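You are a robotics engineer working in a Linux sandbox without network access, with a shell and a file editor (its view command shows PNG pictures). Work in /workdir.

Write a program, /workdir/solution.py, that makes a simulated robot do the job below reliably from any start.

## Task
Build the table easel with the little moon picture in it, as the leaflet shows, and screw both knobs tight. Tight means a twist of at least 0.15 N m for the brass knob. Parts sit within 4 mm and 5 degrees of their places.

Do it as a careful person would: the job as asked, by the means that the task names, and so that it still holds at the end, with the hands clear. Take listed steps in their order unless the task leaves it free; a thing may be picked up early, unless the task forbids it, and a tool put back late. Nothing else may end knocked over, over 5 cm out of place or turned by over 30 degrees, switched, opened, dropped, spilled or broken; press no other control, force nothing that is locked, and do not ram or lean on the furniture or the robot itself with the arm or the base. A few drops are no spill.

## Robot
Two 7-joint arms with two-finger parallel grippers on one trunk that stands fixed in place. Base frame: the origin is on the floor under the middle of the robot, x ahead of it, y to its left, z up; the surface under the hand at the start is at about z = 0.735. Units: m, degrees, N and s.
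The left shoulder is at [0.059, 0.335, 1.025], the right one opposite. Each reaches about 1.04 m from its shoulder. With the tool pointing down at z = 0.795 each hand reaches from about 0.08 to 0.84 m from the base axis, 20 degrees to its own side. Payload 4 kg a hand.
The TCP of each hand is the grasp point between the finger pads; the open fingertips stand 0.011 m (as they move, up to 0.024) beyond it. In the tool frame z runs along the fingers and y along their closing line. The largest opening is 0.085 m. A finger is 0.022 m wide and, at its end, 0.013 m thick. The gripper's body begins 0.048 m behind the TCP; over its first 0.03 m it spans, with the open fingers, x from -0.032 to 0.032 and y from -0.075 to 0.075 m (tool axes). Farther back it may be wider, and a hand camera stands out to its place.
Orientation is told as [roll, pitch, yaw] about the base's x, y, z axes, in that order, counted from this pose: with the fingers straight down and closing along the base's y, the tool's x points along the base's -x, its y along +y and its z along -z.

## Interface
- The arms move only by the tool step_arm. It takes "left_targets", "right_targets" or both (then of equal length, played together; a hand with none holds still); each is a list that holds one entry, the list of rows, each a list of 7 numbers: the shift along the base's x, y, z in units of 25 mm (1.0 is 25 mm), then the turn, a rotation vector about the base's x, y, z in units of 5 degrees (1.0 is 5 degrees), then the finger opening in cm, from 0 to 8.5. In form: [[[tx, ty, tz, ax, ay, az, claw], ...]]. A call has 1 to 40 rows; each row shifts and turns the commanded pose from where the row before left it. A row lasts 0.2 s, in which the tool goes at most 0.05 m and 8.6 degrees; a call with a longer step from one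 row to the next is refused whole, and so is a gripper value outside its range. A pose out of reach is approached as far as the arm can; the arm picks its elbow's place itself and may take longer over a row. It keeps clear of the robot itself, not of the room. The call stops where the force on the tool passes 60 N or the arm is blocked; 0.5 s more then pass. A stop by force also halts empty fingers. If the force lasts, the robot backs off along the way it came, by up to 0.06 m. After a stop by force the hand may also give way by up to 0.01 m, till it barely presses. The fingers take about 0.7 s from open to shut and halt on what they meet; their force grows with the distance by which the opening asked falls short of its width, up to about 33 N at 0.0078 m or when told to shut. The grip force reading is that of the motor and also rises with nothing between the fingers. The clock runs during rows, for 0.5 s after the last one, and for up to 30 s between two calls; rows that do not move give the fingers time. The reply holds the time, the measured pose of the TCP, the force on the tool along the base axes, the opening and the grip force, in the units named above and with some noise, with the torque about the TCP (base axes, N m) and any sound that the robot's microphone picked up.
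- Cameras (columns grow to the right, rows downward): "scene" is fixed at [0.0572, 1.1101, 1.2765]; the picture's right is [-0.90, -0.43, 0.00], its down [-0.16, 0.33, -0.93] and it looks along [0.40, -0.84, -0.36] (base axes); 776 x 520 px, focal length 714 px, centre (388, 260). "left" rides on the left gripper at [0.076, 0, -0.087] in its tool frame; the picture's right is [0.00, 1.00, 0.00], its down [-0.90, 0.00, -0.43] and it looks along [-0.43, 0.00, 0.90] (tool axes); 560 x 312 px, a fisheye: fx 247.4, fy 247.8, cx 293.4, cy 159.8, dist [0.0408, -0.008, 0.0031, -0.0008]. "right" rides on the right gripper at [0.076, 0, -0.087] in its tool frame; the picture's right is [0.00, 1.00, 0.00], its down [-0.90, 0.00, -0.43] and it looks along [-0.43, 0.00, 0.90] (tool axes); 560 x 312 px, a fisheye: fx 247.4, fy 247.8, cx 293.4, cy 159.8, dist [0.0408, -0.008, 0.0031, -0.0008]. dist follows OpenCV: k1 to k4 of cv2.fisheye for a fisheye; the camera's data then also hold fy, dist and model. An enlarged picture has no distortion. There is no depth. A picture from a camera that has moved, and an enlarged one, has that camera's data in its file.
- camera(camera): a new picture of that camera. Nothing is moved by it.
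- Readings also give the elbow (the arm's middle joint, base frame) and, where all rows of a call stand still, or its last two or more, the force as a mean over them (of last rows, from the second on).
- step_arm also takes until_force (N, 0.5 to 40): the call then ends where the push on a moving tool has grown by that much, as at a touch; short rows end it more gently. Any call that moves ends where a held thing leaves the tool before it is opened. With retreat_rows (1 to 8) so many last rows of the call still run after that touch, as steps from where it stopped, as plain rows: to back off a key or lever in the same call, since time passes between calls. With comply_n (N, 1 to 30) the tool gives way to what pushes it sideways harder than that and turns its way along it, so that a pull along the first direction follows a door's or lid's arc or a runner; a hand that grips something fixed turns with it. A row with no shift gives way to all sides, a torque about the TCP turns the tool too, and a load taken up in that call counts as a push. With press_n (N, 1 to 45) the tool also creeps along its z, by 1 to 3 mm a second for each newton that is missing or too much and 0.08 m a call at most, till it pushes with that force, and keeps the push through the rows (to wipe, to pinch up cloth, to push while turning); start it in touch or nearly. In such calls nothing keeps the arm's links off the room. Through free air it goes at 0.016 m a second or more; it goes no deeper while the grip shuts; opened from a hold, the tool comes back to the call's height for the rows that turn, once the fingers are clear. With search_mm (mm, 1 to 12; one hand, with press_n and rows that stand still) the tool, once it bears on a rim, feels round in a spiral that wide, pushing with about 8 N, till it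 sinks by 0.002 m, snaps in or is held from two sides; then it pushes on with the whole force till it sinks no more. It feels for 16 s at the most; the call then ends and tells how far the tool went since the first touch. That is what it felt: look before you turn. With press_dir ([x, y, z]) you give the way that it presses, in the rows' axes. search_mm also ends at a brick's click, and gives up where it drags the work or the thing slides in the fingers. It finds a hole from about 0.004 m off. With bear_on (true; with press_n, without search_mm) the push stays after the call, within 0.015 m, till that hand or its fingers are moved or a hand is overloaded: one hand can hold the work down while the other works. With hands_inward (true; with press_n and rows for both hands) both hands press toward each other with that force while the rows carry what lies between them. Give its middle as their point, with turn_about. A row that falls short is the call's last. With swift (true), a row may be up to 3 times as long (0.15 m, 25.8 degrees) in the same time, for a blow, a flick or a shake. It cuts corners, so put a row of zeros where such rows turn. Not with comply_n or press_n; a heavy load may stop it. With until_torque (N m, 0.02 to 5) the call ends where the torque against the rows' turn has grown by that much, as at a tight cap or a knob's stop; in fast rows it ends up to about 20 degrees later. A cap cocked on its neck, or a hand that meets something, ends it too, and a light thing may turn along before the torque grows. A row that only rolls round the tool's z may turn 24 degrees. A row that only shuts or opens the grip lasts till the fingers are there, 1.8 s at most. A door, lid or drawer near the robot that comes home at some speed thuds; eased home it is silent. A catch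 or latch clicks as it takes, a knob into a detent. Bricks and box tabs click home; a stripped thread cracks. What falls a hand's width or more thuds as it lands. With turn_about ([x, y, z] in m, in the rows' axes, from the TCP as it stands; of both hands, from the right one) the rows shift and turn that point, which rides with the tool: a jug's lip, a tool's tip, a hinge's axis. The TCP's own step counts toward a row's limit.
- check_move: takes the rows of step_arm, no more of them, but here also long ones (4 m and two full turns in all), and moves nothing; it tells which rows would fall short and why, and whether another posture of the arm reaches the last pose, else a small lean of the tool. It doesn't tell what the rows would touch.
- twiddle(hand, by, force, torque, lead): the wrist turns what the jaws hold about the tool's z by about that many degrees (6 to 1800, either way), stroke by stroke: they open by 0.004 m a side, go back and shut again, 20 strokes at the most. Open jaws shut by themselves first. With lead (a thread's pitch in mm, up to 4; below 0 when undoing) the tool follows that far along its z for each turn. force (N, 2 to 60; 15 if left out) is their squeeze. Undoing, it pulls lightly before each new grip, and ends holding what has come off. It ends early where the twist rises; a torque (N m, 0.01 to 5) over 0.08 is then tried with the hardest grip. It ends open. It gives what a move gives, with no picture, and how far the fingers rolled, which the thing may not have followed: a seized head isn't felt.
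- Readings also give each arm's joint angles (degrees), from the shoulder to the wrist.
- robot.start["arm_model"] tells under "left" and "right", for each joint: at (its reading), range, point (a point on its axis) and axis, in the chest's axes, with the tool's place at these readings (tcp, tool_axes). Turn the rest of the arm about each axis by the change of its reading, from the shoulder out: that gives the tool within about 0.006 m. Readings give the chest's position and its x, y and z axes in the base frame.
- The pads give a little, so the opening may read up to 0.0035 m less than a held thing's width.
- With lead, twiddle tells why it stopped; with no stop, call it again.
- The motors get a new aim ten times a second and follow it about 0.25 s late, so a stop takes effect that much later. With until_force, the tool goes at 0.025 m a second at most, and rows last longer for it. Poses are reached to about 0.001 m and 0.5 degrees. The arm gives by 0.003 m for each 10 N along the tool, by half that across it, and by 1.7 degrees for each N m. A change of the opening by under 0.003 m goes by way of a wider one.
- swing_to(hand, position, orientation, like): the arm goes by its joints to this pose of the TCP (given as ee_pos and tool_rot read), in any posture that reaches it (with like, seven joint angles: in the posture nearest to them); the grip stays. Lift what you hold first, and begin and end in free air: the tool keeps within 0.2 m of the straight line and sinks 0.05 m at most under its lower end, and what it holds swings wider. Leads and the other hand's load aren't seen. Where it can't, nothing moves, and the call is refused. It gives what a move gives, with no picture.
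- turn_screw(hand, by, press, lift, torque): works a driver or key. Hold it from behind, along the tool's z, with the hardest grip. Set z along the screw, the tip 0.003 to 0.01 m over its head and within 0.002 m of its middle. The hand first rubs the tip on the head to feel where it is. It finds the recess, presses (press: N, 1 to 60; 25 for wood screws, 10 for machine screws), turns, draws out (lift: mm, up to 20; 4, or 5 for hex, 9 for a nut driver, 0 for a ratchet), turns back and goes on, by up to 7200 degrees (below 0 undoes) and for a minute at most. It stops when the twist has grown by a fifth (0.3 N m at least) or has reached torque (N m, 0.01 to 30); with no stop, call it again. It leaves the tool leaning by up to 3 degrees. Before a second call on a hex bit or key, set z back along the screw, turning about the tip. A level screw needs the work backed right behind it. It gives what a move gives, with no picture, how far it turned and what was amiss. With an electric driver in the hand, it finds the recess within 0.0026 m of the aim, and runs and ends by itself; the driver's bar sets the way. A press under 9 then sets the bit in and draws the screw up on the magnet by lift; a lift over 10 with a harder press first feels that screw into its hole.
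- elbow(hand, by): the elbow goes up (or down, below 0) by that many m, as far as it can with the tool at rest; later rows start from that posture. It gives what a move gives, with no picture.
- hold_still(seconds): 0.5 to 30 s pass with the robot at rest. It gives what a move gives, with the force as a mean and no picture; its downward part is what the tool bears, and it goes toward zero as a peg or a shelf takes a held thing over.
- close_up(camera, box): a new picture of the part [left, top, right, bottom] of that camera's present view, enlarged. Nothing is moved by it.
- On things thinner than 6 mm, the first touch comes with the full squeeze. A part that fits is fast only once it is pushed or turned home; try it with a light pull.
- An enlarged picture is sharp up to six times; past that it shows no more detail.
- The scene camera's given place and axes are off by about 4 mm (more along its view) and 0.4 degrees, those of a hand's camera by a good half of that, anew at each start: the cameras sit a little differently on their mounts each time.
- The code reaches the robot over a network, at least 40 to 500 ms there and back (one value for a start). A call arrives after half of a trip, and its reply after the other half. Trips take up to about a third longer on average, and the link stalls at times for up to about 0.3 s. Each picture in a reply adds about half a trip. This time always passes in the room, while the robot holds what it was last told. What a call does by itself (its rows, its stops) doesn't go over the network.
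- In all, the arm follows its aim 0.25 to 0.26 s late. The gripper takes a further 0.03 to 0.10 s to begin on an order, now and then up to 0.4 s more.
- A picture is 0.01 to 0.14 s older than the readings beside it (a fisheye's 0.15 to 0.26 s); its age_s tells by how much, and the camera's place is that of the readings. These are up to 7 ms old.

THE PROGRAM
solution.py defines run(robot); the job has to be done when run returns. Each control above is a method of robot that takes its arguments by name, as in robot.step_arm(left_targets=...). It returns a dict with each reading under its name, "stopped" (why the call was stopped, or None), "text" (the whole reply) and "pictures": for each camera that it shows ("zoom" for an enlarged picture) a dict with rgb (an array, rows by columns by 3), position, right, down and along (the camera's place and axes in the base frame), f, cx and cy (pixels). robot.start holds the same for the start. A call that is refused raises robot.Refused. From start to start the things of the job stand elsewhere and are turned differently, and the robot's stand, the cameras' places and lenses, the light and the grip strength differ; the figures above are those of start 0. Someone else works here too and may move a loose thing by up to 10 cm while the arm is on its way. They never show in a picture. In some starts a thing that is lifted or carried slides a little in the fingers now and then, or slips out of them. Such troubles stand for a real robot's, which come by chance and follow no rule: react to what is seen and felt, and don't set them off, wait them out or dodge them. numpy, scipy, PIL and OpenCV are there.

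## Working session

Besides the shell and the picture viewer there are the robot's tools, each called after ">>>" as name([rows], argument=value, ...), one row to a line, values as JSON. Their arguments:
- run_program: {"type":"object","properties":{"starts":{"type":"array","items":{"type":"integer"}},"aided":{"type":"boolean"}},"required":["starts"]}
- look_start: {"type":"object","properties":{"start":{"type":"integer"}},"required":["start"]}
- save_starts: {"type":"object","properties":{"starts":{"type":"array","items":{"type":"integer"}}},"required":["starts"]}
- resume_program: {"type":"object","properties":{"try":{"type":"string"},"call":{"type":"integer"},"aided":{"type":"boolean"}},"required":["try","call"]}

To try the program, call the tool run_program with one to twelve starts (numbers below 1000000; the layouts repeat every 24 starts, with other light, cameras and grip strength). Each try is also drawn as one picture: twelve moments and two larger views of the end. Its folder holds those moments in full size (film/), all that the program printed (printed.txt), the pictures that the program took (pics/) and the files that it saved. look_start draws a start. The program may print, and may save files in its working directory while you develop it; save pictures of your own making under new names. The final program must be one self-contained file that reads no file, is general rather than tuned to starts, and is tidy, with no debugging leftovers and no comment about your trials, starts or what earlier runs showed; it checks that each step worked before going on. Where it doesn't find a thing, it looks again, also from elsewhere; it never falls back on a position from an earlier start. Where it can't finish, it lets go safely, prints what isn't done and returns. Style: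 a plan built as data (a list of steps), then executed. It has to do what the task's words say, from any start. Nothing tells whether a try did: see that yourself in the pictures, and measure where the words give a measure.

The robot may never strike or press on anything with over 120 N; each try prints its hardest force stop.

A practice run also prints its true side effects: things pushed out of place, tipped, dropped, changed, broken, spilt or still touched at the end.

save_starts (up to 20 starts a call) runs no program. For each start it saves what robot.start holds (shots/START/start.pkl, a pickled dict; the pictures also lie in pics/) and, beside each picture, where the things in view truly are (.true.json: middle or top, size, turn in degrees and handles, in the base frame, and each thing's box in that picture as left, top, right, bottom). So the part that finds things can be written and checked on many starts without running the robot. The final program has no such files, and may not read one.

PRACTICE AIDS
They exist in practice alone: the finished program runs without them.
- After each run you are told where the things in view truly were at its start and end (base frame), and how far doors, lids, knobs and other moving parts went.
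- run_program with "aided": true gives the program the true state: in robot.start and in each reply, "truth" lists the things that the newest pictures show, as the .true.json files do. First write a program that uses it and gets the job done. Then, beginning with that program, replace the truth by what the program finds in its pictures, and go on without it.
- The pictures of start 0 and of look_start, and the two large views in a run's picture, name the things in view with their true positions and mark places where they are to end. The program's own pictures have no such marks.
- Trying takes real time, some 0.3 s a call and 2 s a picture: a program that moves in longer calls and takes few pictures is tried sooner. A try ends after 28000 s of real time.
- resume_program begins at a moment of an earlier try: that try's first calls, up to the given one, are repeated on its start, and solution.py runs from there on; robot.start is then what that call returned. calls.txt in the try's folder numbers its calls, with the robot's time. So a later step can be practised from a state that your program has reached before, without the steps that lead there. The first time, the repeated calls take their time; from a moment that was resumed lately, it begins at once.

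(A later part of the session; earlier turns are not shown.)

```bash
cd /workdir; cat src/80_plan.py src/70_mounting.py
```

```text
# ---------------------------------------------------------------- the steps

def attempt(action, *arguments):
    try:
        action(*arguments)
    except Exception as trouble:
        print(f'  {trouble}')


def next_move(work, subject, choose):
    """The move that `choose` finds, or one that clears the way for it; if need be, in less easy postures.

    The last resort is to slide the half-built easel, away from the subject or into better reach.
    """
    def freed():
        with subject.supposed_at(subject.pose if subject.carrier else subject.shape.laid(subject.pose)[1]):
            fallen_flat = choose()
        return fallen_flat or choose()

    for bounds, elbows_low in ((EASY_JOINTS, False), (WIDE_JOINTS, False), (WIDE_JOINTS, True)):
        for arm in work.arms:
            arm.bounds = bounds
            if elbows_low:
                work.lower_elbow(arm)
        move = choose() or choose_clearing(work, subject, choose)
        if move:
            return move
    for arm in work.arms:
        work.park(arm)
        arm.bounds = WIDE_JOINTS
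    move = subject.shape is not BASE and choose_slide(work, freed)
    if not move:
        raise Trouble(f'there is no way to move the {subject.shape.name}')
    return move


def place_base(work):
    """Turn and shift the base to where the arms can build on it."""
    review(work)
    base = work.one(BASE)
    yaw = heading(base.pose[:3, 0])
    turns = [wrap(90 - yaw), 0, wrap(-90 - yaw)]
    carry(work, next_move(work, base, lambda: choose_shift(work, base, lambda: workable(work, 0.015), turns)))


def mount(work, shape):
    """Put one loose part of a kind in its place, or make a move that prepares for it."""
    def loose():
        return sorted((part for part in work.all(shape) if part.place is None), key=lambda part: part.middle[0])

    def choose():
        return first(way(work, part) for way in (choose_mounting, choose_staging) for part in loose())

    count = len(loose())
    review(work)
    if len(loose()) < count:
        return
    move = next_move(work, loose()[0], choose)
    if move.place is None:
        carry(work, move)
    else:
        pick_up(work, move)
        Insertion(work, move).carry_out()


def screw_tight(work):
    """Take hold of a knob that sits loosely on its stud, and screw it tight."""
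    review(work)
    base, knob = work.one(BASE), next(part for part in work.all(KNOB) if part.place is not None and not part.tight)
    ways_to_hold = holds(work, knob, MOUNTING_GRIPS[KNOB], 0.0)
    if not ways_to_hold:
        raise Trouble('the knob is out of reach')
    arm, grip = ways_to_hold[0].arm, ways_to_hold[0].grip
    work.aim(arm, [knob, base], 0.3, (30, 45), like=knob.pose @ grip.pose)
    if not see_easel(work, [work.picture(arm, [base])], ON_TABLE):
        base.lost = True
        raise Trouble('the easel is no longer where it was')
    work.go(arm, knob.pose @ grip.pose @ STAND_OFF)
    see_easel(work, [work.picture(arm, [base])], NUDGED)
    work.set_claw(arm, 0.045)
    in_base = SEAT @ knob.place
    try:
        work.settle(arm, knob.pose @ grip.pose @ shift(z=-0.03))
        if work.feel(arm, knob.pose @ grip.pose, 6) > 3 * MM:
            raise Trouble('the fingers do not get round the knob')
        run_down(work, arm, base.pose @ in_base @ grip.pose)
    finally:
        open_and_leave(work, arm, 0.045)
    work.refit(base, [work.picture(arm, [base])], pivot=frame(knob.middle), nudges=TURNED_ALONG)
    if not confirm(work, arm, knob, in_base, []):
        raise Trouble('the knob does not sit down on the bar')
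    knob.tight = True


def return_holder(work):
    review(work)
    holder = work.one(HOLDER)
    sites = [shift(-nearer) @ work.holder_home for nearer in (0, 0.012, 0.024)]
    carry(work, next_move(work, holder, lambda: first(choose_carry(work, holder, site) for site in sites)))


def lower_and_let_go(work, arm):
    """Lower the held part till it rests on something, and open the fingers."""
    work.feel(arm, shift(z=TABLE_Z - arm.pose[2, 3]) @ arm.pose, 3)
    release(work, arm, work.held(arm).origin[2])


def clear_hands(work):
    """Put down whatever is held and park both hands."""
    for arm in work.arms:
        for way_down in (put_back, lower_and_let_go):
            if work.held(arm):
                attempt(way_down, work, arm)
        if arm.park is not None:
            attempt(work.park, arm)


# ---------------------------------------------------------------- the plan

def in_place(shape, count):
    return lambda work: sum(part.place is not None for part in work.all(shape)) >= count


def knobs_tight(count):
    return lambda work: sum(part.tight for part in work.parts) >= count


def parts_are_found(work):
    return len(work.parts) > len(KIT)


def base_is_set(work):
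    return parts_are_found(work) and (work.mounted(work.one(BASE)) or workable(work, 0.008))


def holder_is_home(work):
    home = work.holder_home
    return home is None or all(holder.carrier is None and distance(holder.pose, home) < 0.035
                               and angle_between(holder.pose, home) < 18 for holder in work.all(HOLDER))


Step = namedtuple('Step', 'words action arguments done')
MOST_TRIES = 12
PLAN = [
    Step('find the table', find_table, (), lambda work: len(work.leaflet.poses) > 0),
    Step('find the parts', find_parts, (), parts_are_found),
    Step('set the base within reach', place_base, (), base_is_set),
    Step('put in the first mast', mount, (MAST,), in_place(MAST, 1)),
    Step('put in the second mast', mount, (MAST,), in_place(MAST, 2)),
    Step('slide the ledge down the masts', mount, (LEDGE,), in_place(LEDGE, 1)),
    Step('stand the picture on the ledge', mount, (PICTURE,), in_place(PICTURE, 1)),
    Step('put the top bar on the studs', mount, (BAR,), in_place(BAR, 1)),
    Step('put the first knob on its stud', mount, (KNOB,), in_place(KNOB, 1)),
    Step('screw the first knob tight', screw_tight, (), knobs_tight(1)),
    Step('put the second knob on its stud', mount, (KNOB,), in_place(KNOB, 2)),
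    Step('screw the second knob tight', screw_tight, (), knobs_tight(2)),
    Step('put the picture holder back', return_holder, (), holder_is_home),
]


def run(robot):
    """Work at the first step of the plan that is not done, till all are or one has been tried too often."""
    work, tries = Workplace(robot), Counter()
    while (step := first(step for step in PLAN if not step.done(work))) and tries[step.words] < MOST_TRIES:
        print(step.words)
        tries[step.words] += 1
        attempt(step.action, work, *step.arguments)
    clear_hands(work)
    if step:
        print('not done:', '; '.join(later.words for later in PLAN[PLAN.index(step):]
                                     if later is step or not later.done(work)))
# ---------------------------------------------------------------- mounting

Fitting = namedtuple('Fitting', 'shape places settling turns way entry rise')
SAG = shift(z=-SOCKET_DEPTH / 2) @ spin(X, -0.65) @ shift(z=SOCKET_DEPTH / 2)
SHOULDER = MAST_LENGTH - SOCKET_DEPTH
THREAD = 0.005
LAST_SLIDE = 0.045  # The hand's camera would meet the masts, so the ledge slides the last of its way by itself.
PROBES = ((0, 1.6), (0, -1.6), (1.6, 0.6), (-1.6, 0.6), (0, 3.2), (0, -3.2))
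FITTINGS = {fitting.shape: fitting for fitting in (
    Fitting(MAST, [shift(x, 0, -SOCKET_DEPTH) for x in MAST_X], SAG, (0, 90, 180, 270),
            [(0, 0, 0.075), (0, 0, 0.048)], SOCKET_DEPTH, 0.04),
    Fitting(LEDGE, [shift(0, 0.0008, LAST_SLIDE)], shift(z=-LAST_SLIDE), [0],
            [(0, 0, 0.175 - LAST_SLIDE), (0, 0, 0.157 - LAST_SLIDE)], SHOULDER - LAST_SLIDE, 0.04),
    Fitting(PICTURE, [SAG @ shift(0, -0.015, PLATE)], shift(y=0.0005), [0],
            [(0, -0.03, 0.04), (0, -0.005, 0.02)], 0.006, 0.045),
    Fitting(BAR, [SAG @ shift(z=SHOULDER - 0.006)], shift(y=0.0008), [0],
            [(0, 0, 0.06), (0, 0, 0.038)], STUD_LENGTH, 0.04),
    Fitting(KNOB, [SAG @ shift(x, 0, SHOULDER + PLATE) for x in MAST_X], shift(z=THREAD), ALL_ROUND,
            [(0, 0, 0.045), (0, 0, 0.022)], STUD_LENGTH - PLATE, 0.04),
)}


def targets(fitting, base_pose, place):
    return [base_pose @ SEAT @ place @ spin(Z, turn) for turn in fitting.turns]


def workable(work, spare):
    """Whether, with the base where it is, each part can be brought to its place with so much reach to spare."""
    base_pose = work.one(BASE).pose
    built = BASE.boxes.at(base_pose)

    def can_put(arm, fitting, place):
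        standing = work.room + built + (work.one(PICTURE).boxes() if fitting.shape in (MAST, LEDGE) else Boxes())
        puts = ((grip, placing(target, grip, fitting.way)) for grip in MOUNTING_GRIPS[fitting.shape]
                for target in targets(fitting, base_pose, place))
        return any(min(map(arm.slack, poses)) > spare and room_to_open(arm, grip, poses, standing)
                   for grip, poses in puts)

    for fitting in FITTINGS.values():
        spots = [part.middle for part in work.all(fitting.shape)]
        arms = [arm for arm in work.arms if all(arm.slack(frame(spot) @ DOWN) > 0.02 for spot in spots)]
        arms = arms or [work.arm_at(np.mean(spots, axis=0)[1])]
        for place in far_first(fitting.places, base_pose, arms[0]):
            if not any(can_put(arm, fitting, place) for arm in arms):
                return False
            built += fitting.shape.boxes.at(base_pose @ SEAT @ fitting.settling @ place)
    return True


def far_first(places, base_pose, arm):
    return sorted(places, key=lambda place: -distance(base_pose @ place, frame(arm.shoulder)))


def choose_mounting(work, part):
    """A move that takes a loose part to a free place on the easel, or None."""
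    base, fitting = work.one(BASE), FITTINGS[part.shape]
    ways_to_hold = holds(work, part, MOUNTING_GRIPS[part.shape], fitting.rise)
    return first(choose_move(work, part, ways_to_hold, targets(fitting, base.pose, place), fitting.way, place)
                 for place in far_first(free_places(work, part.shape), base.pose, work.arm_at(part.middle[1])))


def choose_staging(work, part):
    """A move that rights a part, or sets it, or the holder with it, where it can be mounted from; or None."""
    def suits():
        handy = work.arm_at(part.middle[1]).slack(frame(part.middle + 0.08 * Z) @ DOWN) > 0.015
        return handy and choose_mounting(work, part)

    if part.shape.laid(part.pose)[0]:
        return choose_righting(work, part)
    return choose_shift(work, part.carrier or part, suits)


def see_easel(work, views, spread):
    return work.refit(work.one(BASE), views, spread, windows=COARSE if spread is ON_TABLE else MEDIUM)


def sits(work, part, in_base, views):
    """Whether the views show a part at this pose on the easel."""
    base = work.one(BASE)
    work.refit(base, views, (4, 4, 0.05, 0.02, 0.02, 3), windows=COARSE[1:])
    target, tilt = base.pose @ in_base, 0.02 if part.shape is KNOB else 2
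    play = 5 if part.shape is PICTURE else 0
    guesses = [target @ shift(x * MM) for x in sorted({0, play, -play}, key=abs)] + [part.pose]
    middle = target @ frame(part.shape.middle)
    pose = best_fit(part.shape, guesses, views, work.screens(part), 1.0, spread=(2 + play, 2, 3, tilt, tilt, tilt),
                    pivot=middle, windows=MEDIUM)
    return (pose is not None and part.shape.near(pose, target, 3.5 * MM, 4)
            and not (play and abs(apply(inverse(middle) @ pose, part.shape.middle)[0]) > 2.5 * MM))


class Insertion:
    """A held part on its way into its place, with the other hand's camera watching."""

    def __init__(self, work, move):
        self.work, self.fitting, self.move = work, FITTINGS[move.part.shape], move
        self.arm, self.part, self.watcher, self.base = move.arm, move.part, work.other(move.arm), work.one(BASE)
        self.in_base = inverse(self.base.pose) @ move.target
        self.settled = SEAT @ self.fitting.settling @ inverse(SEAT) @ self.in_base

    def tool_at(self, *offset):
        """The tool's pose that holds the part at an offset from its place."""
        return self.base.pose @ self.in_base @ shift(*offset) @ inverse(self.part.local)

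    @property
    def height(self):
        """How high the part is over its place."""
        return (inverse(self.base.pose @ self.in_base) @ self.part.pose)[2, 3]

    def tool_over(self, height):
        """The tool's pose after a straight move along the way in, till the part is so high over its place."""
        up = self.move.target[:3, 2]
        return shift(*up * (height - self.height + (self.arm.pose - self.arm.aim)[:3, 3] @ up)) @ self.arm.aim

    def watch(self, merit=None):
        """A picture of the part and the easel; with a merit, from a new place that is good by it."""
        subjects = [self.part, self.base]
        if merit:
            put = self.base.pose @ self.in_base @ self.move.grip.pose
            swept = Boxes.join(hand_boxes(OPEN).at(pose) for pose in (put, put @ STAND_OFF))
            self.work.aim(self.watcher, subjects, 0.33, (35, 50, 65), merit, keep_off=swept, aside=0.12)
        return self.work.picture(self.watcher, subjects)

    def watch_across(self, view):
        return self.watch(lambda sight: -1.5 * abs(sight @ view.pose[:3, 2]))

    def line_up(self):
        """Bring the part just over its place, measuring the easel and how the part sits in the fingers."""
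        work, arm, part = self.work, self.arm, self.part
        watched = self.watch(lambda sight: 0.5 * abs(sight @ arm.pose[:3, 1]))
        self.measure([work.picture(arm, [part]), watched], ON_TABLE)
        work.settle(arm, self.tool_at(*self.fitting.way[0]))
        work.settle(arm, self.tool_at(*self.fitting.way[1]))
        views = [work.picture(arm, [part]), self.watch()]
        self.measure(views + [self.watch_across(views[-1])], NUDGED)
        work.settle(arm, self.tool_at(0, 0, self.fitting.way[1][2]))

    def measure(self, views, spread):
        """Fit the easel and the held part; where one is not plain to see, look from elsewhere."""
        for again in (True, True, False):
            self.base.lost = not see_easel(self.work, views, spread)
            if not self.base.lost and self.measure_grip(views):
                return
            if again:
                views = [views[0], *views[2:], self.watch_across(views[-1])]
        self.part.lost = not self.base.lost
        raise Trouble(f'the {(self.base if self.base.lost else self.part).shape.name} is not plain to see')

    def measure_grip(self, views):
        """Fit the held part; it is to be gripped anew if it has slid so far that it cannot go in like that."""
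        work, arm, part, grip = self.work, self.arm, self.part, self.move.grip
        before, seen = part.local, find_in_hand(work, arm, views)
        if not part.shape.near(part.local, inverse(grip.pose), 3.5 * MM, 7):
            poses = placing(self.base.pose @ self.in_base, grip._replace(pose=inverse(part.local)), self.fitting.way)
            if part.shape is KNOB or not room_to_open(arm, grip, poses, work.obstacles(arm)):
                raise Trouble(f'the {part.shape.name} has slid in the fingers')
        if part.shape is PICTURE:
            part.local = part.local @ shift(overhang(part.pose, views[0]))
            seen = work.refit(part, views, IN_HAND, arm.pose, windows=FINE[1:])
        if part.shape is KNOB:
            part.local = before
            work.refit(part, views, SQUARE_IN_HAND, arm.pose, windows=FINE)
        return seen or part.shape is KNOB

    def press(self, path, force, **options):
        self.work.drive(self.arm, path, press_n=force, press_dir=(-self.move.target[:3, 2]).tolist(), **options)

    def rock(self, sunk):
        """Move the part round in small rings under a light push, for as long as that makes it sink."""
        for radius in (1.2, 1.8, 1.2, 1.8):
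            height, axes = self.height, frame(axes=self.move.target[:3, :3])
            ring = [apply(axes @ spin(Z, angle), radius * MM * X) for angle in range(0, 361, 45)]
            self.press([shift(*offset) @ self.arm.aim for offset in ring] + [self.arm.aim], 3)
            if not sunk < self.height < height - MM:
                break

    def ease_in(self):
        """Feel round for the way in where the part has caught on a rim; True if it then sank.

        Only a mast is held firmly enough for the robot's own search; the others are set down anew a little aside.
        """
        work, arm, caught, sunk = self.work, self.arm, self.arm.aim, max(self.height - 0.012, 0.003)
        if self.part.shape is MAST:
            self.press([arm.aim], 10, rest=2, search_mm=3)
            if self.height < sunk:
                work.drive(arm, glide(arm.aim, frame(arm.aim[:3, 3], caught[:3, :3]), angle=1.5))
            return self.height < sunk
        self.rock(sunk)
        for x, y in PROBES:
            if self.height > sunk:
                up, aside = (self.move.target[:3, :3] @ offset * MM for offset in ((0, 0, 2.5), (x, y, 2.5)))
                work.drive(arm, glide(arm.aim, shift(*up) @ caught) + [shift(*aside) @ caught], rest=2)
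                work.feel(arm, self.tool_over(max(self.height - 0.008, 0.002)), 2.5, 0.0006)
                self.rock(sunk)
        return self.height < sunk

    def push_home(self):
        """Slide the part down to its place; True once it is there."""
        entry = self.fitting.entry
        stages = (entry + 0.003, 4, 0.005), (max(entry - 0.006, 0.002), 2.5, 0.0006), (0.002, 6, 0.004), (0.002, 6, 0.004)
        for height, force, pace in stages:
            if self.height > height + 2 * MM and self.work.feel(self.arm, self.tool_over(height), force, pace) > MM:
                if not self.ease_in():
                    return False
        if self.height < 5 * MM and self.part.shape is not LEDGE:
            self.press([self.arm.aim], 10, rest=7)
        return abs(self.height) < 5 * MM

    def start_thread(self):
        """Set the knob on its stud and give it a first turn; True if it went on."""
        work, arm, entry = self.work, self.arm, self.fitting.entry
        work.park(self.watcher)
        roll(work, arm, -STROKE - arm.wrist, until_torque=0.3)
        above = apply(self.base.pose @ self.in_base, (entry + 0.003) * Z)
        work.settle(arm, shift(*above - self.part.pose[:3, 3]) @ arm.pose)
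        if work.feel(arm, self.tool_over(0), 3, pace=0.0007) > entry - 0.002:
            work.drive(arm, [arm.aim], rest=2, press_n=8, search_mm=3)
        if self.height > entry - MM:
            return False
        work.drive(arm, [arm.aim @ shift(z=0.8 * MM)])
        roll(work, arm, STROKE - arm.wrist, until_torque=0.1)
        return True

    def carry_out(self):
        work, arm, part = self.work, self.arm, self.part
        work.go(arm, self.tool_at(*self.fitting.way[0]))
        for _ in range(3):
            self.line_up()
            if self.start_thread() if part.shape is KNOB else self.push_home():
                break
            work.settle(arm, self.tool_over(self.fitting.way[1][2]))
            work.settle(arm, self.tool_at(*self.fitting.way[0]))
        else:
            raise Trouble(f'the {part.shape.name} does not go in')
        release(work, arm, self.move.grip, self.base)
        if not confirm(work, arm, part, self.settled, [self.watch()] if part.shape is not KNOB else []):
            part.put(part.pose, None)
            part.lost = True
            raise Trouble(f'the {part.shape.name} does not sit in its place')
        part.place = self.move.place


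def confirm(work, arm, part, in_base, views):
    """Whether a part that the hand has just let go of sits on the easel, seen from several places if need be."""
    base = work.one(BASE)
    for leans in (None, (45, 60), (25,)):
        if leans:
            work.aim(arm, [part, base], 0.3, leans, lambda sight: -abs(sight @ views[-1].pose[:3, 2]))
        views = views + [work.picture(arm, [part, base])]
        if sits(work, part, in_base, views):
            part.local = in_base
            return True
    return False


# ---------------------------------------------------------------- the knobs

STROKE = 145
STEADYING = 7
TIGHT, TIGHT_ENOUGH = 0.23, 0.185
TURNED_ALONG = [spin(Z, -angle) for angle in range(0, 48, 4)]


def roll(work, arm, angle, pace=10, **options):
    """Turn the hand about its own axis; returns why it was stopped, if it was."""
    angles = np.linspace(0, angle, 2 + int(abs(angle) / pace))[1:]
    return work.drive(arm, [arm.aim @ spin(Z, a) for a in angles], rest=0, **options)


def regrip(work, arm, seated, wrist):
    """Let go of the knob, turn the last joint back to an angle and grip again, well above the bar."""
    work.drive(arm, [arm.pose], rest=0)
    work.set_claw(arm, 0.036)
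    if arm.has_sunk(arm.joints):
        work.order(arm, 'elbow', arm.aim, hand=arm.name, by=0.4)
    work.settle(arm, arm.pose @ shift(z=(inverse(arm.pose) @ seated)[2, 3] - 0.004))
    if arm.wrist > wrist + 20:
        roll(work, arm, wrist - arm.wrist, until_torque=0.3)
    work.set_claw(arm, 0.0)
    if arm.width < 0.02:
        raise Trouble('the knob is not between the fingers')


def tighten(work, arm, seated, earlier):
    """Turn a knob on in small steps, reading the twist after each; True once it is tight.

    The hand presses on the knob meanwhile, so that the easel does not turn along. Where the fingers slip
    round the knob short of TIGHT, the highest twists of this and the earlier grips count.
    """
    for _ in range(4):
        regrip(work, arm, seated, 0)
        work.drive(arm, [arm.aim], rest=5, press_n=STEADYING)
        twists = [0.0] * 4
        while (inverse(arm.pose) @ seated)[2, 3] > 0 and arm.wrist < 120 and sum(np.greater(twists, TIGHT_ENOUGH)) < 8:
            roll(work, arm, 8 if np.mean(twists[-2:]) < 0.08 else 3, press_n=STEADYING)
            twists.append(-arm.torque @ arm.pose[:3, 2])
            if np.mean(twists[-3:]) > TIGHT:
                return True
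        earlier += twists
        if np.mean(sorted(earlier)[-5:]) > TIGHT_ENOUGH:
            return True
        if len(twists) > 10 and np.mean(twists[-4:]) < 0.07:
            break
    return False


def run_down(work, arm, seated):
    """Turn a knob down its thread, more slowly toward its end, and then tight."""
    twists = []
    for stroke in range(1, 19):
        regrip(work, arm, seated, -STROKE)
        if roll(work, arm, STROKE - arm.wrist, 10 if stroke < 7 else 5, until_torque=0.08) or stroke % 9 == 0:
            if tighten(work, arm, seated, twists):
                return
    raise Trouble('the knob does not come tight')
```

```bash
cd /workdir; for r in runs/034_start*; do r=$(basename $r); echo == $r; python3 dev/fin.py -a $r | tail -7; done
```

```text
== 034_start73
287 yaw68 led(-1 0 -1|0 t10) pic(-1 -2 21|-1 t11)
295 yaw68 led(-0 1 -1|0 t10) pic(1 1 -0|-1 t11)
335 yaw68 led(-0 1 -1|0 t10) bar(0 0 1|0 t10) pic(1 1 -0|-1 t11)
373 yaw67 led(-0 -1 -1|0 t10) bar(-1 1 0|0 t7) pic(0 0 -0|0 t11)
448 yaw66 led(-0 -1 0|-1 t10) bar(0 0 0|-1 t11) pic(1 -1 -0|-1 t11)
514 yaw66 led(-0 -1 0|-1 t10) bar(0 0 0|0 t11) pic(1 -1 -0|-1 t11)
590 yaw64 led(0 0 -1|0 t10) bar(0 0 0|0 t10) pic(1 0 -0|0 t11)
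== 034_start74
332 yaw90 led(-1 0 -1|0 t10) pic(-1 -0 20|0 t10)
340 yaw90 led(-1 -1 -1|0 t10) pic(-1 1 -0|0 t11)
415 yaw90 led(-1 -1 -1|0 t10) bar(0 0 0|0 t8) pic(0 1 -0|0 t11)
454 yaw89 led(-1 0 -1|0 t10) bar(1 1 0|0 t10) pic(0 1 -0|0 t11)
529 yaw86 led(-0 -1 0|1 t10) bar(-1 -0 0|1 t10) pic(0 -0 -0|1 t11)
567 yaw86 led(1 -1 0|1 t10) bar(0 0 0|2 t10) pic(0 -0 -0|1 t11)
642 yaw85 led(-0 0 0|0 t10) bar(0 0 0|0 t10) pic(1 -0 -0|0 t10)
== 034_start76
242 yaw-1 led(0 0 0|0 t10) pic(1 -1 20|0 t10)
254 yaw-1 led(1 0 0|0 t10) pic(1 2 -0|1 t11)
291 yaw-1 led(1 0 0|0 t10) bar(1 0 1|0 t10) pic(1 1 -0|1 t11)
331 yaw-1 led(0 -1 0|0 t10) bar(0 0 0|0 t7) pic(0 1 -0|-1 t11)
401 yaw-3 led(0 0 0|0 t10) bar(-0 1 0|-1 t10) pic(1 1 -0|-1 t11)
441 yaw-3 led(-1 0 -1|-1 t10) bar(-0 1 0|1 t11) pic(-0 1 -0|0 t11)
516 yaw-4 led(-0 -1 0|0 t10) bar(0 -1 0|0 t10) pic(0 -0 -0|0 t10)
== 034_start77
254 yaw91 led(-0 -1 -1|0 t10) pic(-1 -0 21|0 t10)
266 yaw91 led(-0 -1 -1|0 t10) pic(-2 1 -0|0 t11)
303 yaw91 led(-0 0 -1|0 t10) bar(0 0 1|0 t10) pic(-2 2 -0|0 t11)
344 yaw91 led(-0 0 -1|0 t10) bar(-1 1 0|1 t10) pic(-2 2 -0|1 t11)
423 yaw87 led(0 -1 0|0 t10) bar(-0 1 0|1 t10) pic(-2 -1 -0|1 t11)
461 yaw87 led(0 0 0|0 t10) bar(-0 1 0|1 t10) pic(-1 1 -0|1 t11)
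533 yaw84 led(0 0 0|0 t10) bar(0 -1 0|0 t10) pic(-1 -1 -0|0 t10)
== 034_start78
254 yaw89 led(0 0 -1|0 t10) pic(0 -0 21|1 t11)
265 yaw89 led(0 -1 -1|0 t10) pic(0 1 -0|0 t11)
300 yaw89 led(0 -1 -1|0 t10) bar(0 0 1|1 t10) pic(0 1 -0|1 t11)
339 yaw90 led(0 0 -1|0 t10) bar(-0 1 0|0 t7) pic(0 2 -0|0 t11)
412 yaw87 led(0 0 0|0 t10) bar(0 0 0|0 t10) pic(1 -0 -0|0 t10)
469 yaw87 led(-1 0 0|0 t10) bar(-1 1 0|0 t10) pic(-1 1 -0|0 t10)
545 yaw86 led(0 0 0|0 t10) bar(0 0 0|0 t10) pic(0 -0 -0|1 t10)
== 034_start80
250 yaw90 led(0 0 -1|1 t10) pic(-2 -1 19|0 t12)
258 yaw90 led(0 0 -1|1 t10) pic(-1 1 -0|1 t11)
293 yaw90 led(0 0 -1|0 t10) bar(0 0 0|0 t8) pic(-1 1 -0|0 t11)
330 yaw90 led(-1 -1 -1|0 t10) bar(-1 1 0|0 t9) pic(-1 1 -0|0 t11)
410 yaw87 led(0 -1 0|0 t10) bar(-1 -0 0|1 t10) pic(-1 -0 -0|1 t11)
447 yaw87 led(0 -1 0|1 t10) bar(0 0 0|1 t10) pic(-1 -0 -0|1 t11)
522 yaw86 led(0 0 0|0 t10) bar(0 0 0|0 t10) pic(-1 1 -0|0 t10)
== 034_start84
275 yaw89 led(1 0 -1|0 t10) pic(1 -0 21|0 t11)
286 yaw89 led(1 0 -1|0 t10) pic(0 2 -0|0 t11)
328 yaw89 led(1 0 -1|0 t10) bar(-0 1 0|0 t11) pic(0 2 -0|0 t11)
396 yaw89 led(0 0 -1|0 t10) bar(-1 2 0|0 t8) pic(-1 2 -0|0 t11)
478 yaw85 led(-0 0 0|0 t10) bar(-0 1 0|1 t10) pic(-1 0 -0|1 t11)
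538 yaw85 led(-0 -1 0|0 t10) bar(0 0 0|1 t10) pic(-0 0 -0|1 t11)
623 yaw84 led(0 0 0|0 t10) bar(0 -1 0|0 t10) pic(-1 -1 -0|0 t10)
== 034_start85
232 yaw90 led(1 0 -1|1 t10) pic(-1 -0 22|1 t10)
243 yaw90 led(0 0 -1|1 t10) pic(0 1 -0|1 t11)
284 yaw90 led(0 0 -1|1 t10) bar(0 0 1|0 t10) pic(0 1 -0|1 t11)
328 yaw90 led(0 0 -1|1 t10) bar(-0 1 0|0 t11) pic(0 1 -0|1 t11)
418 yaw72 led(-0 -1 0|0 t10) bar(-0 1 0|1 t11) pic(-3 1 -0|0 t11)
466 yaw73 led(0 -1 -1|-1 t10) bar(-0 1 0|0 t11) pic(-3 1 -0|-1 t11)
553 yaw70 led(-1 -0 -1|-1 t10) bar(0 0 0|-1 t10) pic(-3 0 -0|-1 t10)
== 034_start87
252 yaw90 led(-1 -1 -1|0 t10) pic(-1 -1 20|0 t10)
264 yaw90 led(-1 -1 -1|0 t10) pic(-2 1 -0|0 t11)
302 yaw90 led(-1 0 -1|0 t10) bar(0 0 1|0 t10) pic(-1 2 -0|0 t11)
371 yaw89 led(-1 0 -1|0 t10) bar(-0 1 0|-1 t8) pic(-2 1 -0|0 t11)
449 yaw85 led(-0 -1 0|0 t10) bar(0 0 0|0 t10) pic(-2 -1 -0|0 t11)
544 yaw85 led(-0 0 0|0 t10) bar(-1 1 0|1 t10) pic(-2 0 -0|0 t11)
624 yaw84 led(-1 -1 0|0 t10) bar(0 -1 0|0 t10) pic(-2 -1 -0|0 t10)
== 034_start89
249 yaw-164 led(0 0 -1|0 t10) pic(0 1 21|0 t10)
264 yaw-164 led(0 0 -1|0 t10) pic(-1 1 -0|0 t11)
326 yaw-164 led(-0 -1 -1|0 t10) bar(-1 0 1|0 t10) pic(-1 1 -0|0 t11)
370 yaw-164 led(-1 -0 -1|0 t10) bar(-1 1 0|0 t9) pic(-1 1 -0|0 t11)
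448 yaw-167 led(-0 -1 0|0 t10) bar(0 0 0|0 t11) pic(-1 -1 -0|0 t11)
495 yaw-167 led(0 -0 0|0 t10) bar(0 2 0|1 t11) pic(-1 1 -0|0 t11)
573 yaw-167 led(0 -0 -1|0 t10) bar(1 1 0|0 t11) pic(-0 0 -0|0 t11)
== 034_start91
238 yaw90 led(0 -1 0|0 t10) pic(-1 -0 20|0 t12)
246 yaw90 led(0 -1 0|0 t10) pic(-2 1 -0|0 t11)
335 yaw90 led(0 -1 0|0 t10) bar(1 0 1|0 t10) pic(-2 1 -0|0 t11)
378 yaw90 led(0 0 -1|0 t10) bar(-0 1 0|0 t10) pic(-2 1 -0|0 t11)
456 yaw84 led(-1 -1 0|0 t10) bar(-0 1 0|1 t10) pic(-4 0 -0|0 t11)
526 yaw84 led(0 0 0|0 t10) bar(-0 1 0|1 t10) pic(-3 0 -0|0 t11)
604 yaw83 led(1 0 0|0 t10) bar(0 0 0|0 t10) pic(-4 0 -0|1 t10)
== 034_start96
248 yaw-16 led(1 -0 0|0 t10) pic(0 -1 20|0 t11)
256 yaw-16 led(1 -0 0|0 t10) pic(2 1 -0|0 t11)
296 yaw-16 led(1 -0 0|0 t10) bar(0 0 1|0 t10) pic(2 0 -0|0 t11)
339 yaw-16 led(1 -0 0|0 t10) bar(1 1 0|0 t10) pic(2 1 -0|0 t11)
413 yaw-17 led(-1 -1 0|-1 t10) bar(-0 1 0|-1 t10) pic(1 0 -0|-2 t11)
450 yaw-18 led(0 0 -1|0 t10) bar(1 1 0|1 t11) pic(2 2 -0|0 t11)
531 yaw-20 led(0 0 -1|0 t10) bar(0 0 0|1 t10) pic(2 0 -0|1 t10)
```

```bash
cd /workdir; cat src/20_shapes.py; grep -n "def overhang" -A32 src/*.py
```

```text
# ---------------------------------------------------------------- the parts and their edges

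GRAZING = 0.12
SEAT = shift(z=0.0495) @ spin(X, -10)
MAST_X = (-0.05, 0.05)
MAST_LENGTH = 0.158
STUD_LENGTH = 0.022
SOCKET_DEPTH = 0.035
PLATE = 0.012
ALL_ROUND = range(0, 360, 30)


def edge(a, b, one, other, rounding=0.0, count=None):
    """Samples along an edge: point, tangent, the normals of both faces, and (rounding, 0, 0)."""
    count = count or max(2, round(np.sqrt(np.linalg.norm(b - a) / MM)))
    return np.array([[a + (b - a) * (k + 1) / (count + 1), unit(b - a), one, other, rounding * X]
                     for k in range(count)])


def box_edges(boxes, rounding=0.0):
    """The outer edges of a set of boxes."""
    found = []
    for pose, half in zip(boxes.poses, boxes.halves):
        for k, s, t in itertools.product(range(3), (-1, 1), (-1, 1)):
            along, one, other = np.roll(pose[:3, :3].T, -k, axis=0)
            length, out, up = np.roll(half, -k)
            middle = pose[:3, 3] + s * out * one + t * up * other
            found.append(edge(middle - length * along, middle + length * along, s * one, t * other, rounding * MM))
    found = np.concatenate(found)
    aside = 0.3 * MM * (found[:, 2] - found[:, 3])
    return found[~(boxes.contain(found[:, 0] + aside) | boxes.contain(found[:, 0] - aside))]


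def figure(pose, corners, count=None):
    """The rim of a hole or a painted figure in the xy plane of a pose; corners in mm."""
    points, normal = apply(pose, np.c_[corners, np.zeros(len(corners))] * MM), pose[:3, 2]
    return np.concatenate([edge(a, b, normal, normal, count=count) for a, b in zip(points, np.roll(points, 1, 0))])


def square(pose, side):
    return figure(pose, np.array([(-1, -1), (1, -1), (1, 1), (-1, 1)]) * side / 2)


def circle(pose, radius, count=16):
    angles = np.arange(count) * 2 * np.pi / count
    return figure(pose, np.c_[np.cos(angles), np.sin(angles)] * radius / np.cos(np.pi / count), 1)


def turned(rings, count=48):
    """Samples on a smooth round surface; a ring is (radius, height, tilt of its normal)."""
    found = []
    for (radius, height, tilt), angle in itertools.product(rings, np.arange(count) * 2 * np.pi / count):
        outward = np.array([np.cos(angle), np.sin(angle), 0])
        normal = outward * np.cos(np.radians(tilt)) + Z * np.sin(np.radians(tilt))
        found.append([(radius * outward + height * Z) * MM, 0 * X, normal, normal, 0 * X])
    return np.array(found)


def pale_wood(hue, saturation, brightness):
    return ((hue > 20) & (hue < 80) & (saturation > 0.13)) | (brightness > 1.3)


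def dark_wood(hue, saturation, brightness):
    return (hue < 32) & (saturation > 0.13)


def brass(hue, saturation, brightness):
    return (hue > 32) & (hue < 60) & (saturation > 0.5)


class Shape:
    """A rigid thing: its boxes, edges and colour, and its broad piece that shows from above.

    `rests` are the ways it can lie, each with the number of quarter turns that bring it to the first, its
    usual one. After any of the `spins` about its z it looks the same.
    """

    def __init__(self, name, boxes, edges, colour=None, rests=((0, np.eye(4)),), spins=(0,), inset=0.9):
        self.name, self.boxes, self.edges = name, boxes, np.concatenate(edges)
        self.colour, self.rests, self.spins = colour, rests, spins
        self.rest, self.top = rests[0][1], (self, np.eye(4))
        self.inner = boxes.grown(-inset * MM)
        self.core = (self.inner.corners()[0] + self.inner.poses[0, :3, 3]) / 2
        self.middle, self.lengthwise = self.core.mean(0), np.eye(3)[boxes.halves[0].argmax()]

    def laid(self, pose):
        """The nearest way to rest on the table: its number of quarter turns, and the pose."""
        turns, rest = max(((turns, rest @ spin(Z, angle)) for turns, rest in self.rests for angle in self.spins),
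                          key=lambda way: way[1][2, :3] @ pose[2, :3] - 0.01 * abs(TABLE_Z + way[1][2, 3] - pose[2, 3]))
        level = pose @ about(self.middle, tipping(rest[2, :3], pose[2, :3]))
        return turns, shift(z=TABLE_Z + rest[2, 3] - level[2, 3]) @ level

    def near(self, a, b, metres, degrees):
        """Whether two poses of the thing are about the same."""
        turn = tilt_between(a[:3, 2], b[:3, 2]) if len(self.spins) > 1 else angle_between(a, b)
        return turn < degrees and np.linalg.norm(apply(a, self.middle) - apply(b, self.middle)) < metres

    def lies_flat(self, pose):
        return self.near(pose, self.laid(pose)[1], 2 * MM, 4)

    def carrying(self, riders):
        """This shape with others fixed to it, each given with its pose in this one's frame."""
        whole = copy.copy(self)
        for shape, pose in riders:
            edges = shape.edges.copy()
            edges[:, :4] = edges[:, :4] @ pose[:3, :3].T
            edges[:, 0] += pose[:3, 3]
            whole.edges = np.concatenate([whole.edges, edges])
            whole.boxes, whole.inner = whole.boxes + shape.boxes.at(pose), whole.inner + shape.inner.at(pose)
            if shape.boxes.halves[0, 0] > 0.05 and pose[2, 3] > whole.top[1][2, 3]:
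                whole.top = shape, pose
        return whole

    def outline(self, eye):
        """Points and tangents of the edges that show from an eye, in the thing's own frame."""
        points, tangents, one, other, rounding = self.edges.transpose(1, 0, 2)
        sight = unit(eye - points)
        facing = np.array([(one * sight).sum(1), (other * sight).sum(1)])
        smooth = ~tangents.any(1)
        shown = np.where(smooth, np.abs(facing[0] - 0.02) < 0.07, facing.max(0) > GRAZING)
        tangents = np.where(smooth[:, None], unit(np.cross(one, sight)), tangents)
        rim = unit(np.cross(tangents, sight))
        rim *= np.sign((rim * (one + other)).sum(1, keepdims=True))
        bulge = np.where(facing.min(0)[:, None] < GRAZING, rim, unit(one + other))
        points = points + rounding[:, :1] * (bulge - one - other)
        shown[shown] = ~self.inner.hide(points[shown], eye)
        return points[shown], tangents[shown]


def resting(boxes, *ways):
    """Rests on the table, from their numbers of quarter turns and their orientations."""
    return [(turns, shift(z=-boxes.at(turn).corners()[..., 2].min()) @ turn) for turns, turn in ways]


def slat_rests(boxes, overturned):
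    """A slat is righted by way of standing it on one end."""
    return resting(boxes, (0, np.eye(4)), (2, spin(X, overturned)), (2, spin(X, 90)), (2, spin(X, -90)),
                   (1, spin(Y, 90)), (1, spin(Y, -90)))


def base_shape():
    block = Boxes.spans((-75, 75, -17, 17, -40, 0)).at(SEAT)
    feet = Boxes.spans((-79, -53, -49, 81, 0, 11), (53, 79, -49, 81, 0, 11))
    bevels = box_edges(feet, 2.2)
    sockets = [square(SEAT @ shift(x), 14.4) for x in MAST_X]
    return Shape('base', block + feet, [box_edges(block), bevels[bevels[:, 0, 2] > MM], *sockets], pale_wood)


def mast_shape():
    wood, stud = Boxes.spans((-7, 7, -7, 7, 0, 158)), Boxes.spans((-2.5, 2.5, -2.5, 2.5, 158, 180))
    edges = box_edges(wood, 2.0)
    edges[edges[:, 1, 2] != 0, 4] = 0
    thread = turned([(3, height, 0) for height in range(161, 175, 3)])
    return Shape('mast', wood + stud, [edges, thread], pale_wood, resting(wood, (0, spin(Y, 90))), (0, 90, 180, 270))


def ledge_shape():
    boxes = Boxes.spans((-85, 85, -29, 14, 0, 12), (-85, 85, -29, -24, 12, 18))
    holes = [square(shift(x, 0, PLATE), 15.2) for x in MAST_X]
    return Shape('ledge', boxes, [box_edges(boxes), *holes], dark_wood, slat_rests(boxes, 189))


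def bar_shape():
    boxes = Boxes.spans((-70, 70, -29, 14, 6, 18), (-70, 70, -29, -24, 0, 6), (-70, 70, 9, 14, 0, 6))
    holes = [circle(shift(x, 0, 0.018), 4) for x in MAST_X]
    return Shape('top bar', boxes, [box_edges(boxes), *holes], pale_wood, slat_rests(boxes, 180))


def picture_shape(thickness=15.0, moon_radii=(11.9, 16.4)):
    boxes = Boxes.spans((-75, 75, -thickness / 2, thickness / 2, 0, 110))
    moon = [circle(shift(-0.042, -0.0075, 0.0812) @ spin(X, 90), radius) for radius in moon_radii]
    return Shape('picture', boxes, [box_edges(boxes), *moon], rests=[(0, shift(z=0.008))] + resting(
        boxes, (0, np.eye(4)), (1, spin(X, -90)), (1, spin(X, 90))))


def holder_shape():
    boxes = Boxes.spans((-40, 40, -35, 35, 0, 8), (-40, 40, -18, -9, 8, 30), (-40, 40, 9, 18, 8, 30))
    return Shape('picture holder', boxes, [box_edges(boxes)])


def knob_shape():
    side = [(12.6, height, 0) for height in (2, 5, 8, 11)] + [(12.6, 12, tilt) for tilt in range(7, 36, 7)]
    dome = [(16.2 * np.cos(a), 1.8 + 16.2 * np.sin(a), np.degrees(a)) for a in np.radians(range(39, 86, 7))]
    foot, shoulder = circle(np.eye(4), 12.6, 24), circle(shift(z=0.012), 12.6, 24)
    foot[:, 2], foot[:, 3] = unit(foot[:, 0]), -Z
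    shoulder[:, 2] = shoulder[:, 3] = foot[:, 2]
    rests = (0, np.eye(4)), (1, shift(z=0.0128) @ spin(Y, 90)), (2, shift(z=0.018) @ spin(Y, 180))
    return Shape('knob', Boxes.spans((-12, 12, -12, 12, 0, 18)), [turned(side + dome), foot, shoulder], brass,
                 rests, ALL_ROUND, inset=3.5)


def leaflet_shape():
    face = spin(X, -29.5) @ spin(X, 90)
    boxes = Boxes.spans((-210, 210, 0, 302, -5, 0)).at(face) + Boxes.spans(
        (-210, 210, 150, 193, 0, 262), (-210, 210, 100, 150, 0, 170), (-210, 210, 50, 100, 0, 82))
    panels = [figure(face, [(x, y), (x + 101, y), (x + 101, y + 132), (x, y + 132)], 4)
              for x in (-202, -101, 0, 101) for y in (9, 141)]
    border = figure(face, [(-210, 0), (210, 0), (210, 302), (-210, 302)], 20)
    return Shape('leaflet', boxes, [border, *panels])


def table_shape():
    """The table's top, from its front edge on, with the wall and the window sill behind it."""
    boxes = Boxes.spans((0, 440, -900, 1200, -60, 0), (440, 600, -900, 1200, -60, 1200),
                        (372, 440, -900, 1200, 108, 146))
    return Shape('table', boxes, [edge(-0.4 * Y, 0.5 * Y, Z, -X, count=90)])


BASE, MAST, LEDGE, BAR = base_shape(), mast_shape(), ledge_shape(), bar_shape()
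PICTURE, HOLDER, KNOB = picture_shape(), holder_shape(), knob_shape()
LEAFLET, TABLE = leaflet_shape(), table_shape()


src/25_vision.py:144:def overhang(pose, view):
src/25_vision.py-145-    """How far along its x a picture really is from a pose, going by where its white top ends under the camera."""
src/25_vision.py-146-    side, beyond = np.sign(apply(inverse(pose), view.pose[:3, 3])[0]), np.arange(-15, 15, 0.25)
src/25_vision.py-147-    lines = apply(pose, np.array([[(side * (75 + x), y, 110) for x in beyond] for y in (-2, 0, 2)]) * MM)
src/25_vision.py-148-    light = view.sample(view.project(lines)).mean((0, 2))
src/25_vision.py-149-    dim = light < 0.9 * np.median(light[:16])
src/25_vision.py-150-    return side * beyond[dim.argmax()] * MM if dim.any() else 0.0
src/25_vision.py-151-
src/25_vision.py-152-
src/25_vision.py-153-def table_grid(area, cell, height):
src/25_vision.py-154-    x, y = np.meshgrid(np.arange(*area[0], cell), np.arange(*area[1], cell))
src/25_vision.py-155-    return np.dstack([x, y, np.full_like(x, TABLE_Z + height)])
src/25_vision.py-156-
src/25_vision.py-157-
src/25_vision.py-158-def shown_on_grid(view, grid, blockers, every=4):
src/25_vision.py-159-    coarse = grid[every // 2::every, every // 2::every]
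src/25_vision.py-160-    shown = view.shows(coarse.reshape(-1, 3), blockers).reshape(coarse.shape[:2])
src/25_vision.py-161-    return cv2.resize(shown.astype(np.float32), grid.shape[1::-1])
src/25_vision.py-162-
src/25_vision.py-163-
src/25_vision.py-164-def peaks(score, count, apart):
src/25_vision.py-165-    score = score.copy()
src/25_vision.py-166-    for _ in range(count):
src/25_vision.py-167-        _, best, _, (column, row) = cv2.minMaxLoc(score)
src/25_vision.py-168-        if best > 0.15:
src/25_vision.py-169-            yield best, (row, column)
src/25_vision.py-170-        cv2.circle(score, (column, row), apart, 0, -1)
src/25_vision.py-171-
src/25_vision.py-172-
src/25_vision.py-173-def edge_maps(views, blockers, grid):
src/25_vision.py-174-    """For each of eight directions, how plainly the views show an edge at the points of a level grid."""
src/25_vision.py-175-    maps, seen = np.zeros((8, *grid.shape[:2]), np.float32), 0
src/25_vision.py-176-    for view in views:
```

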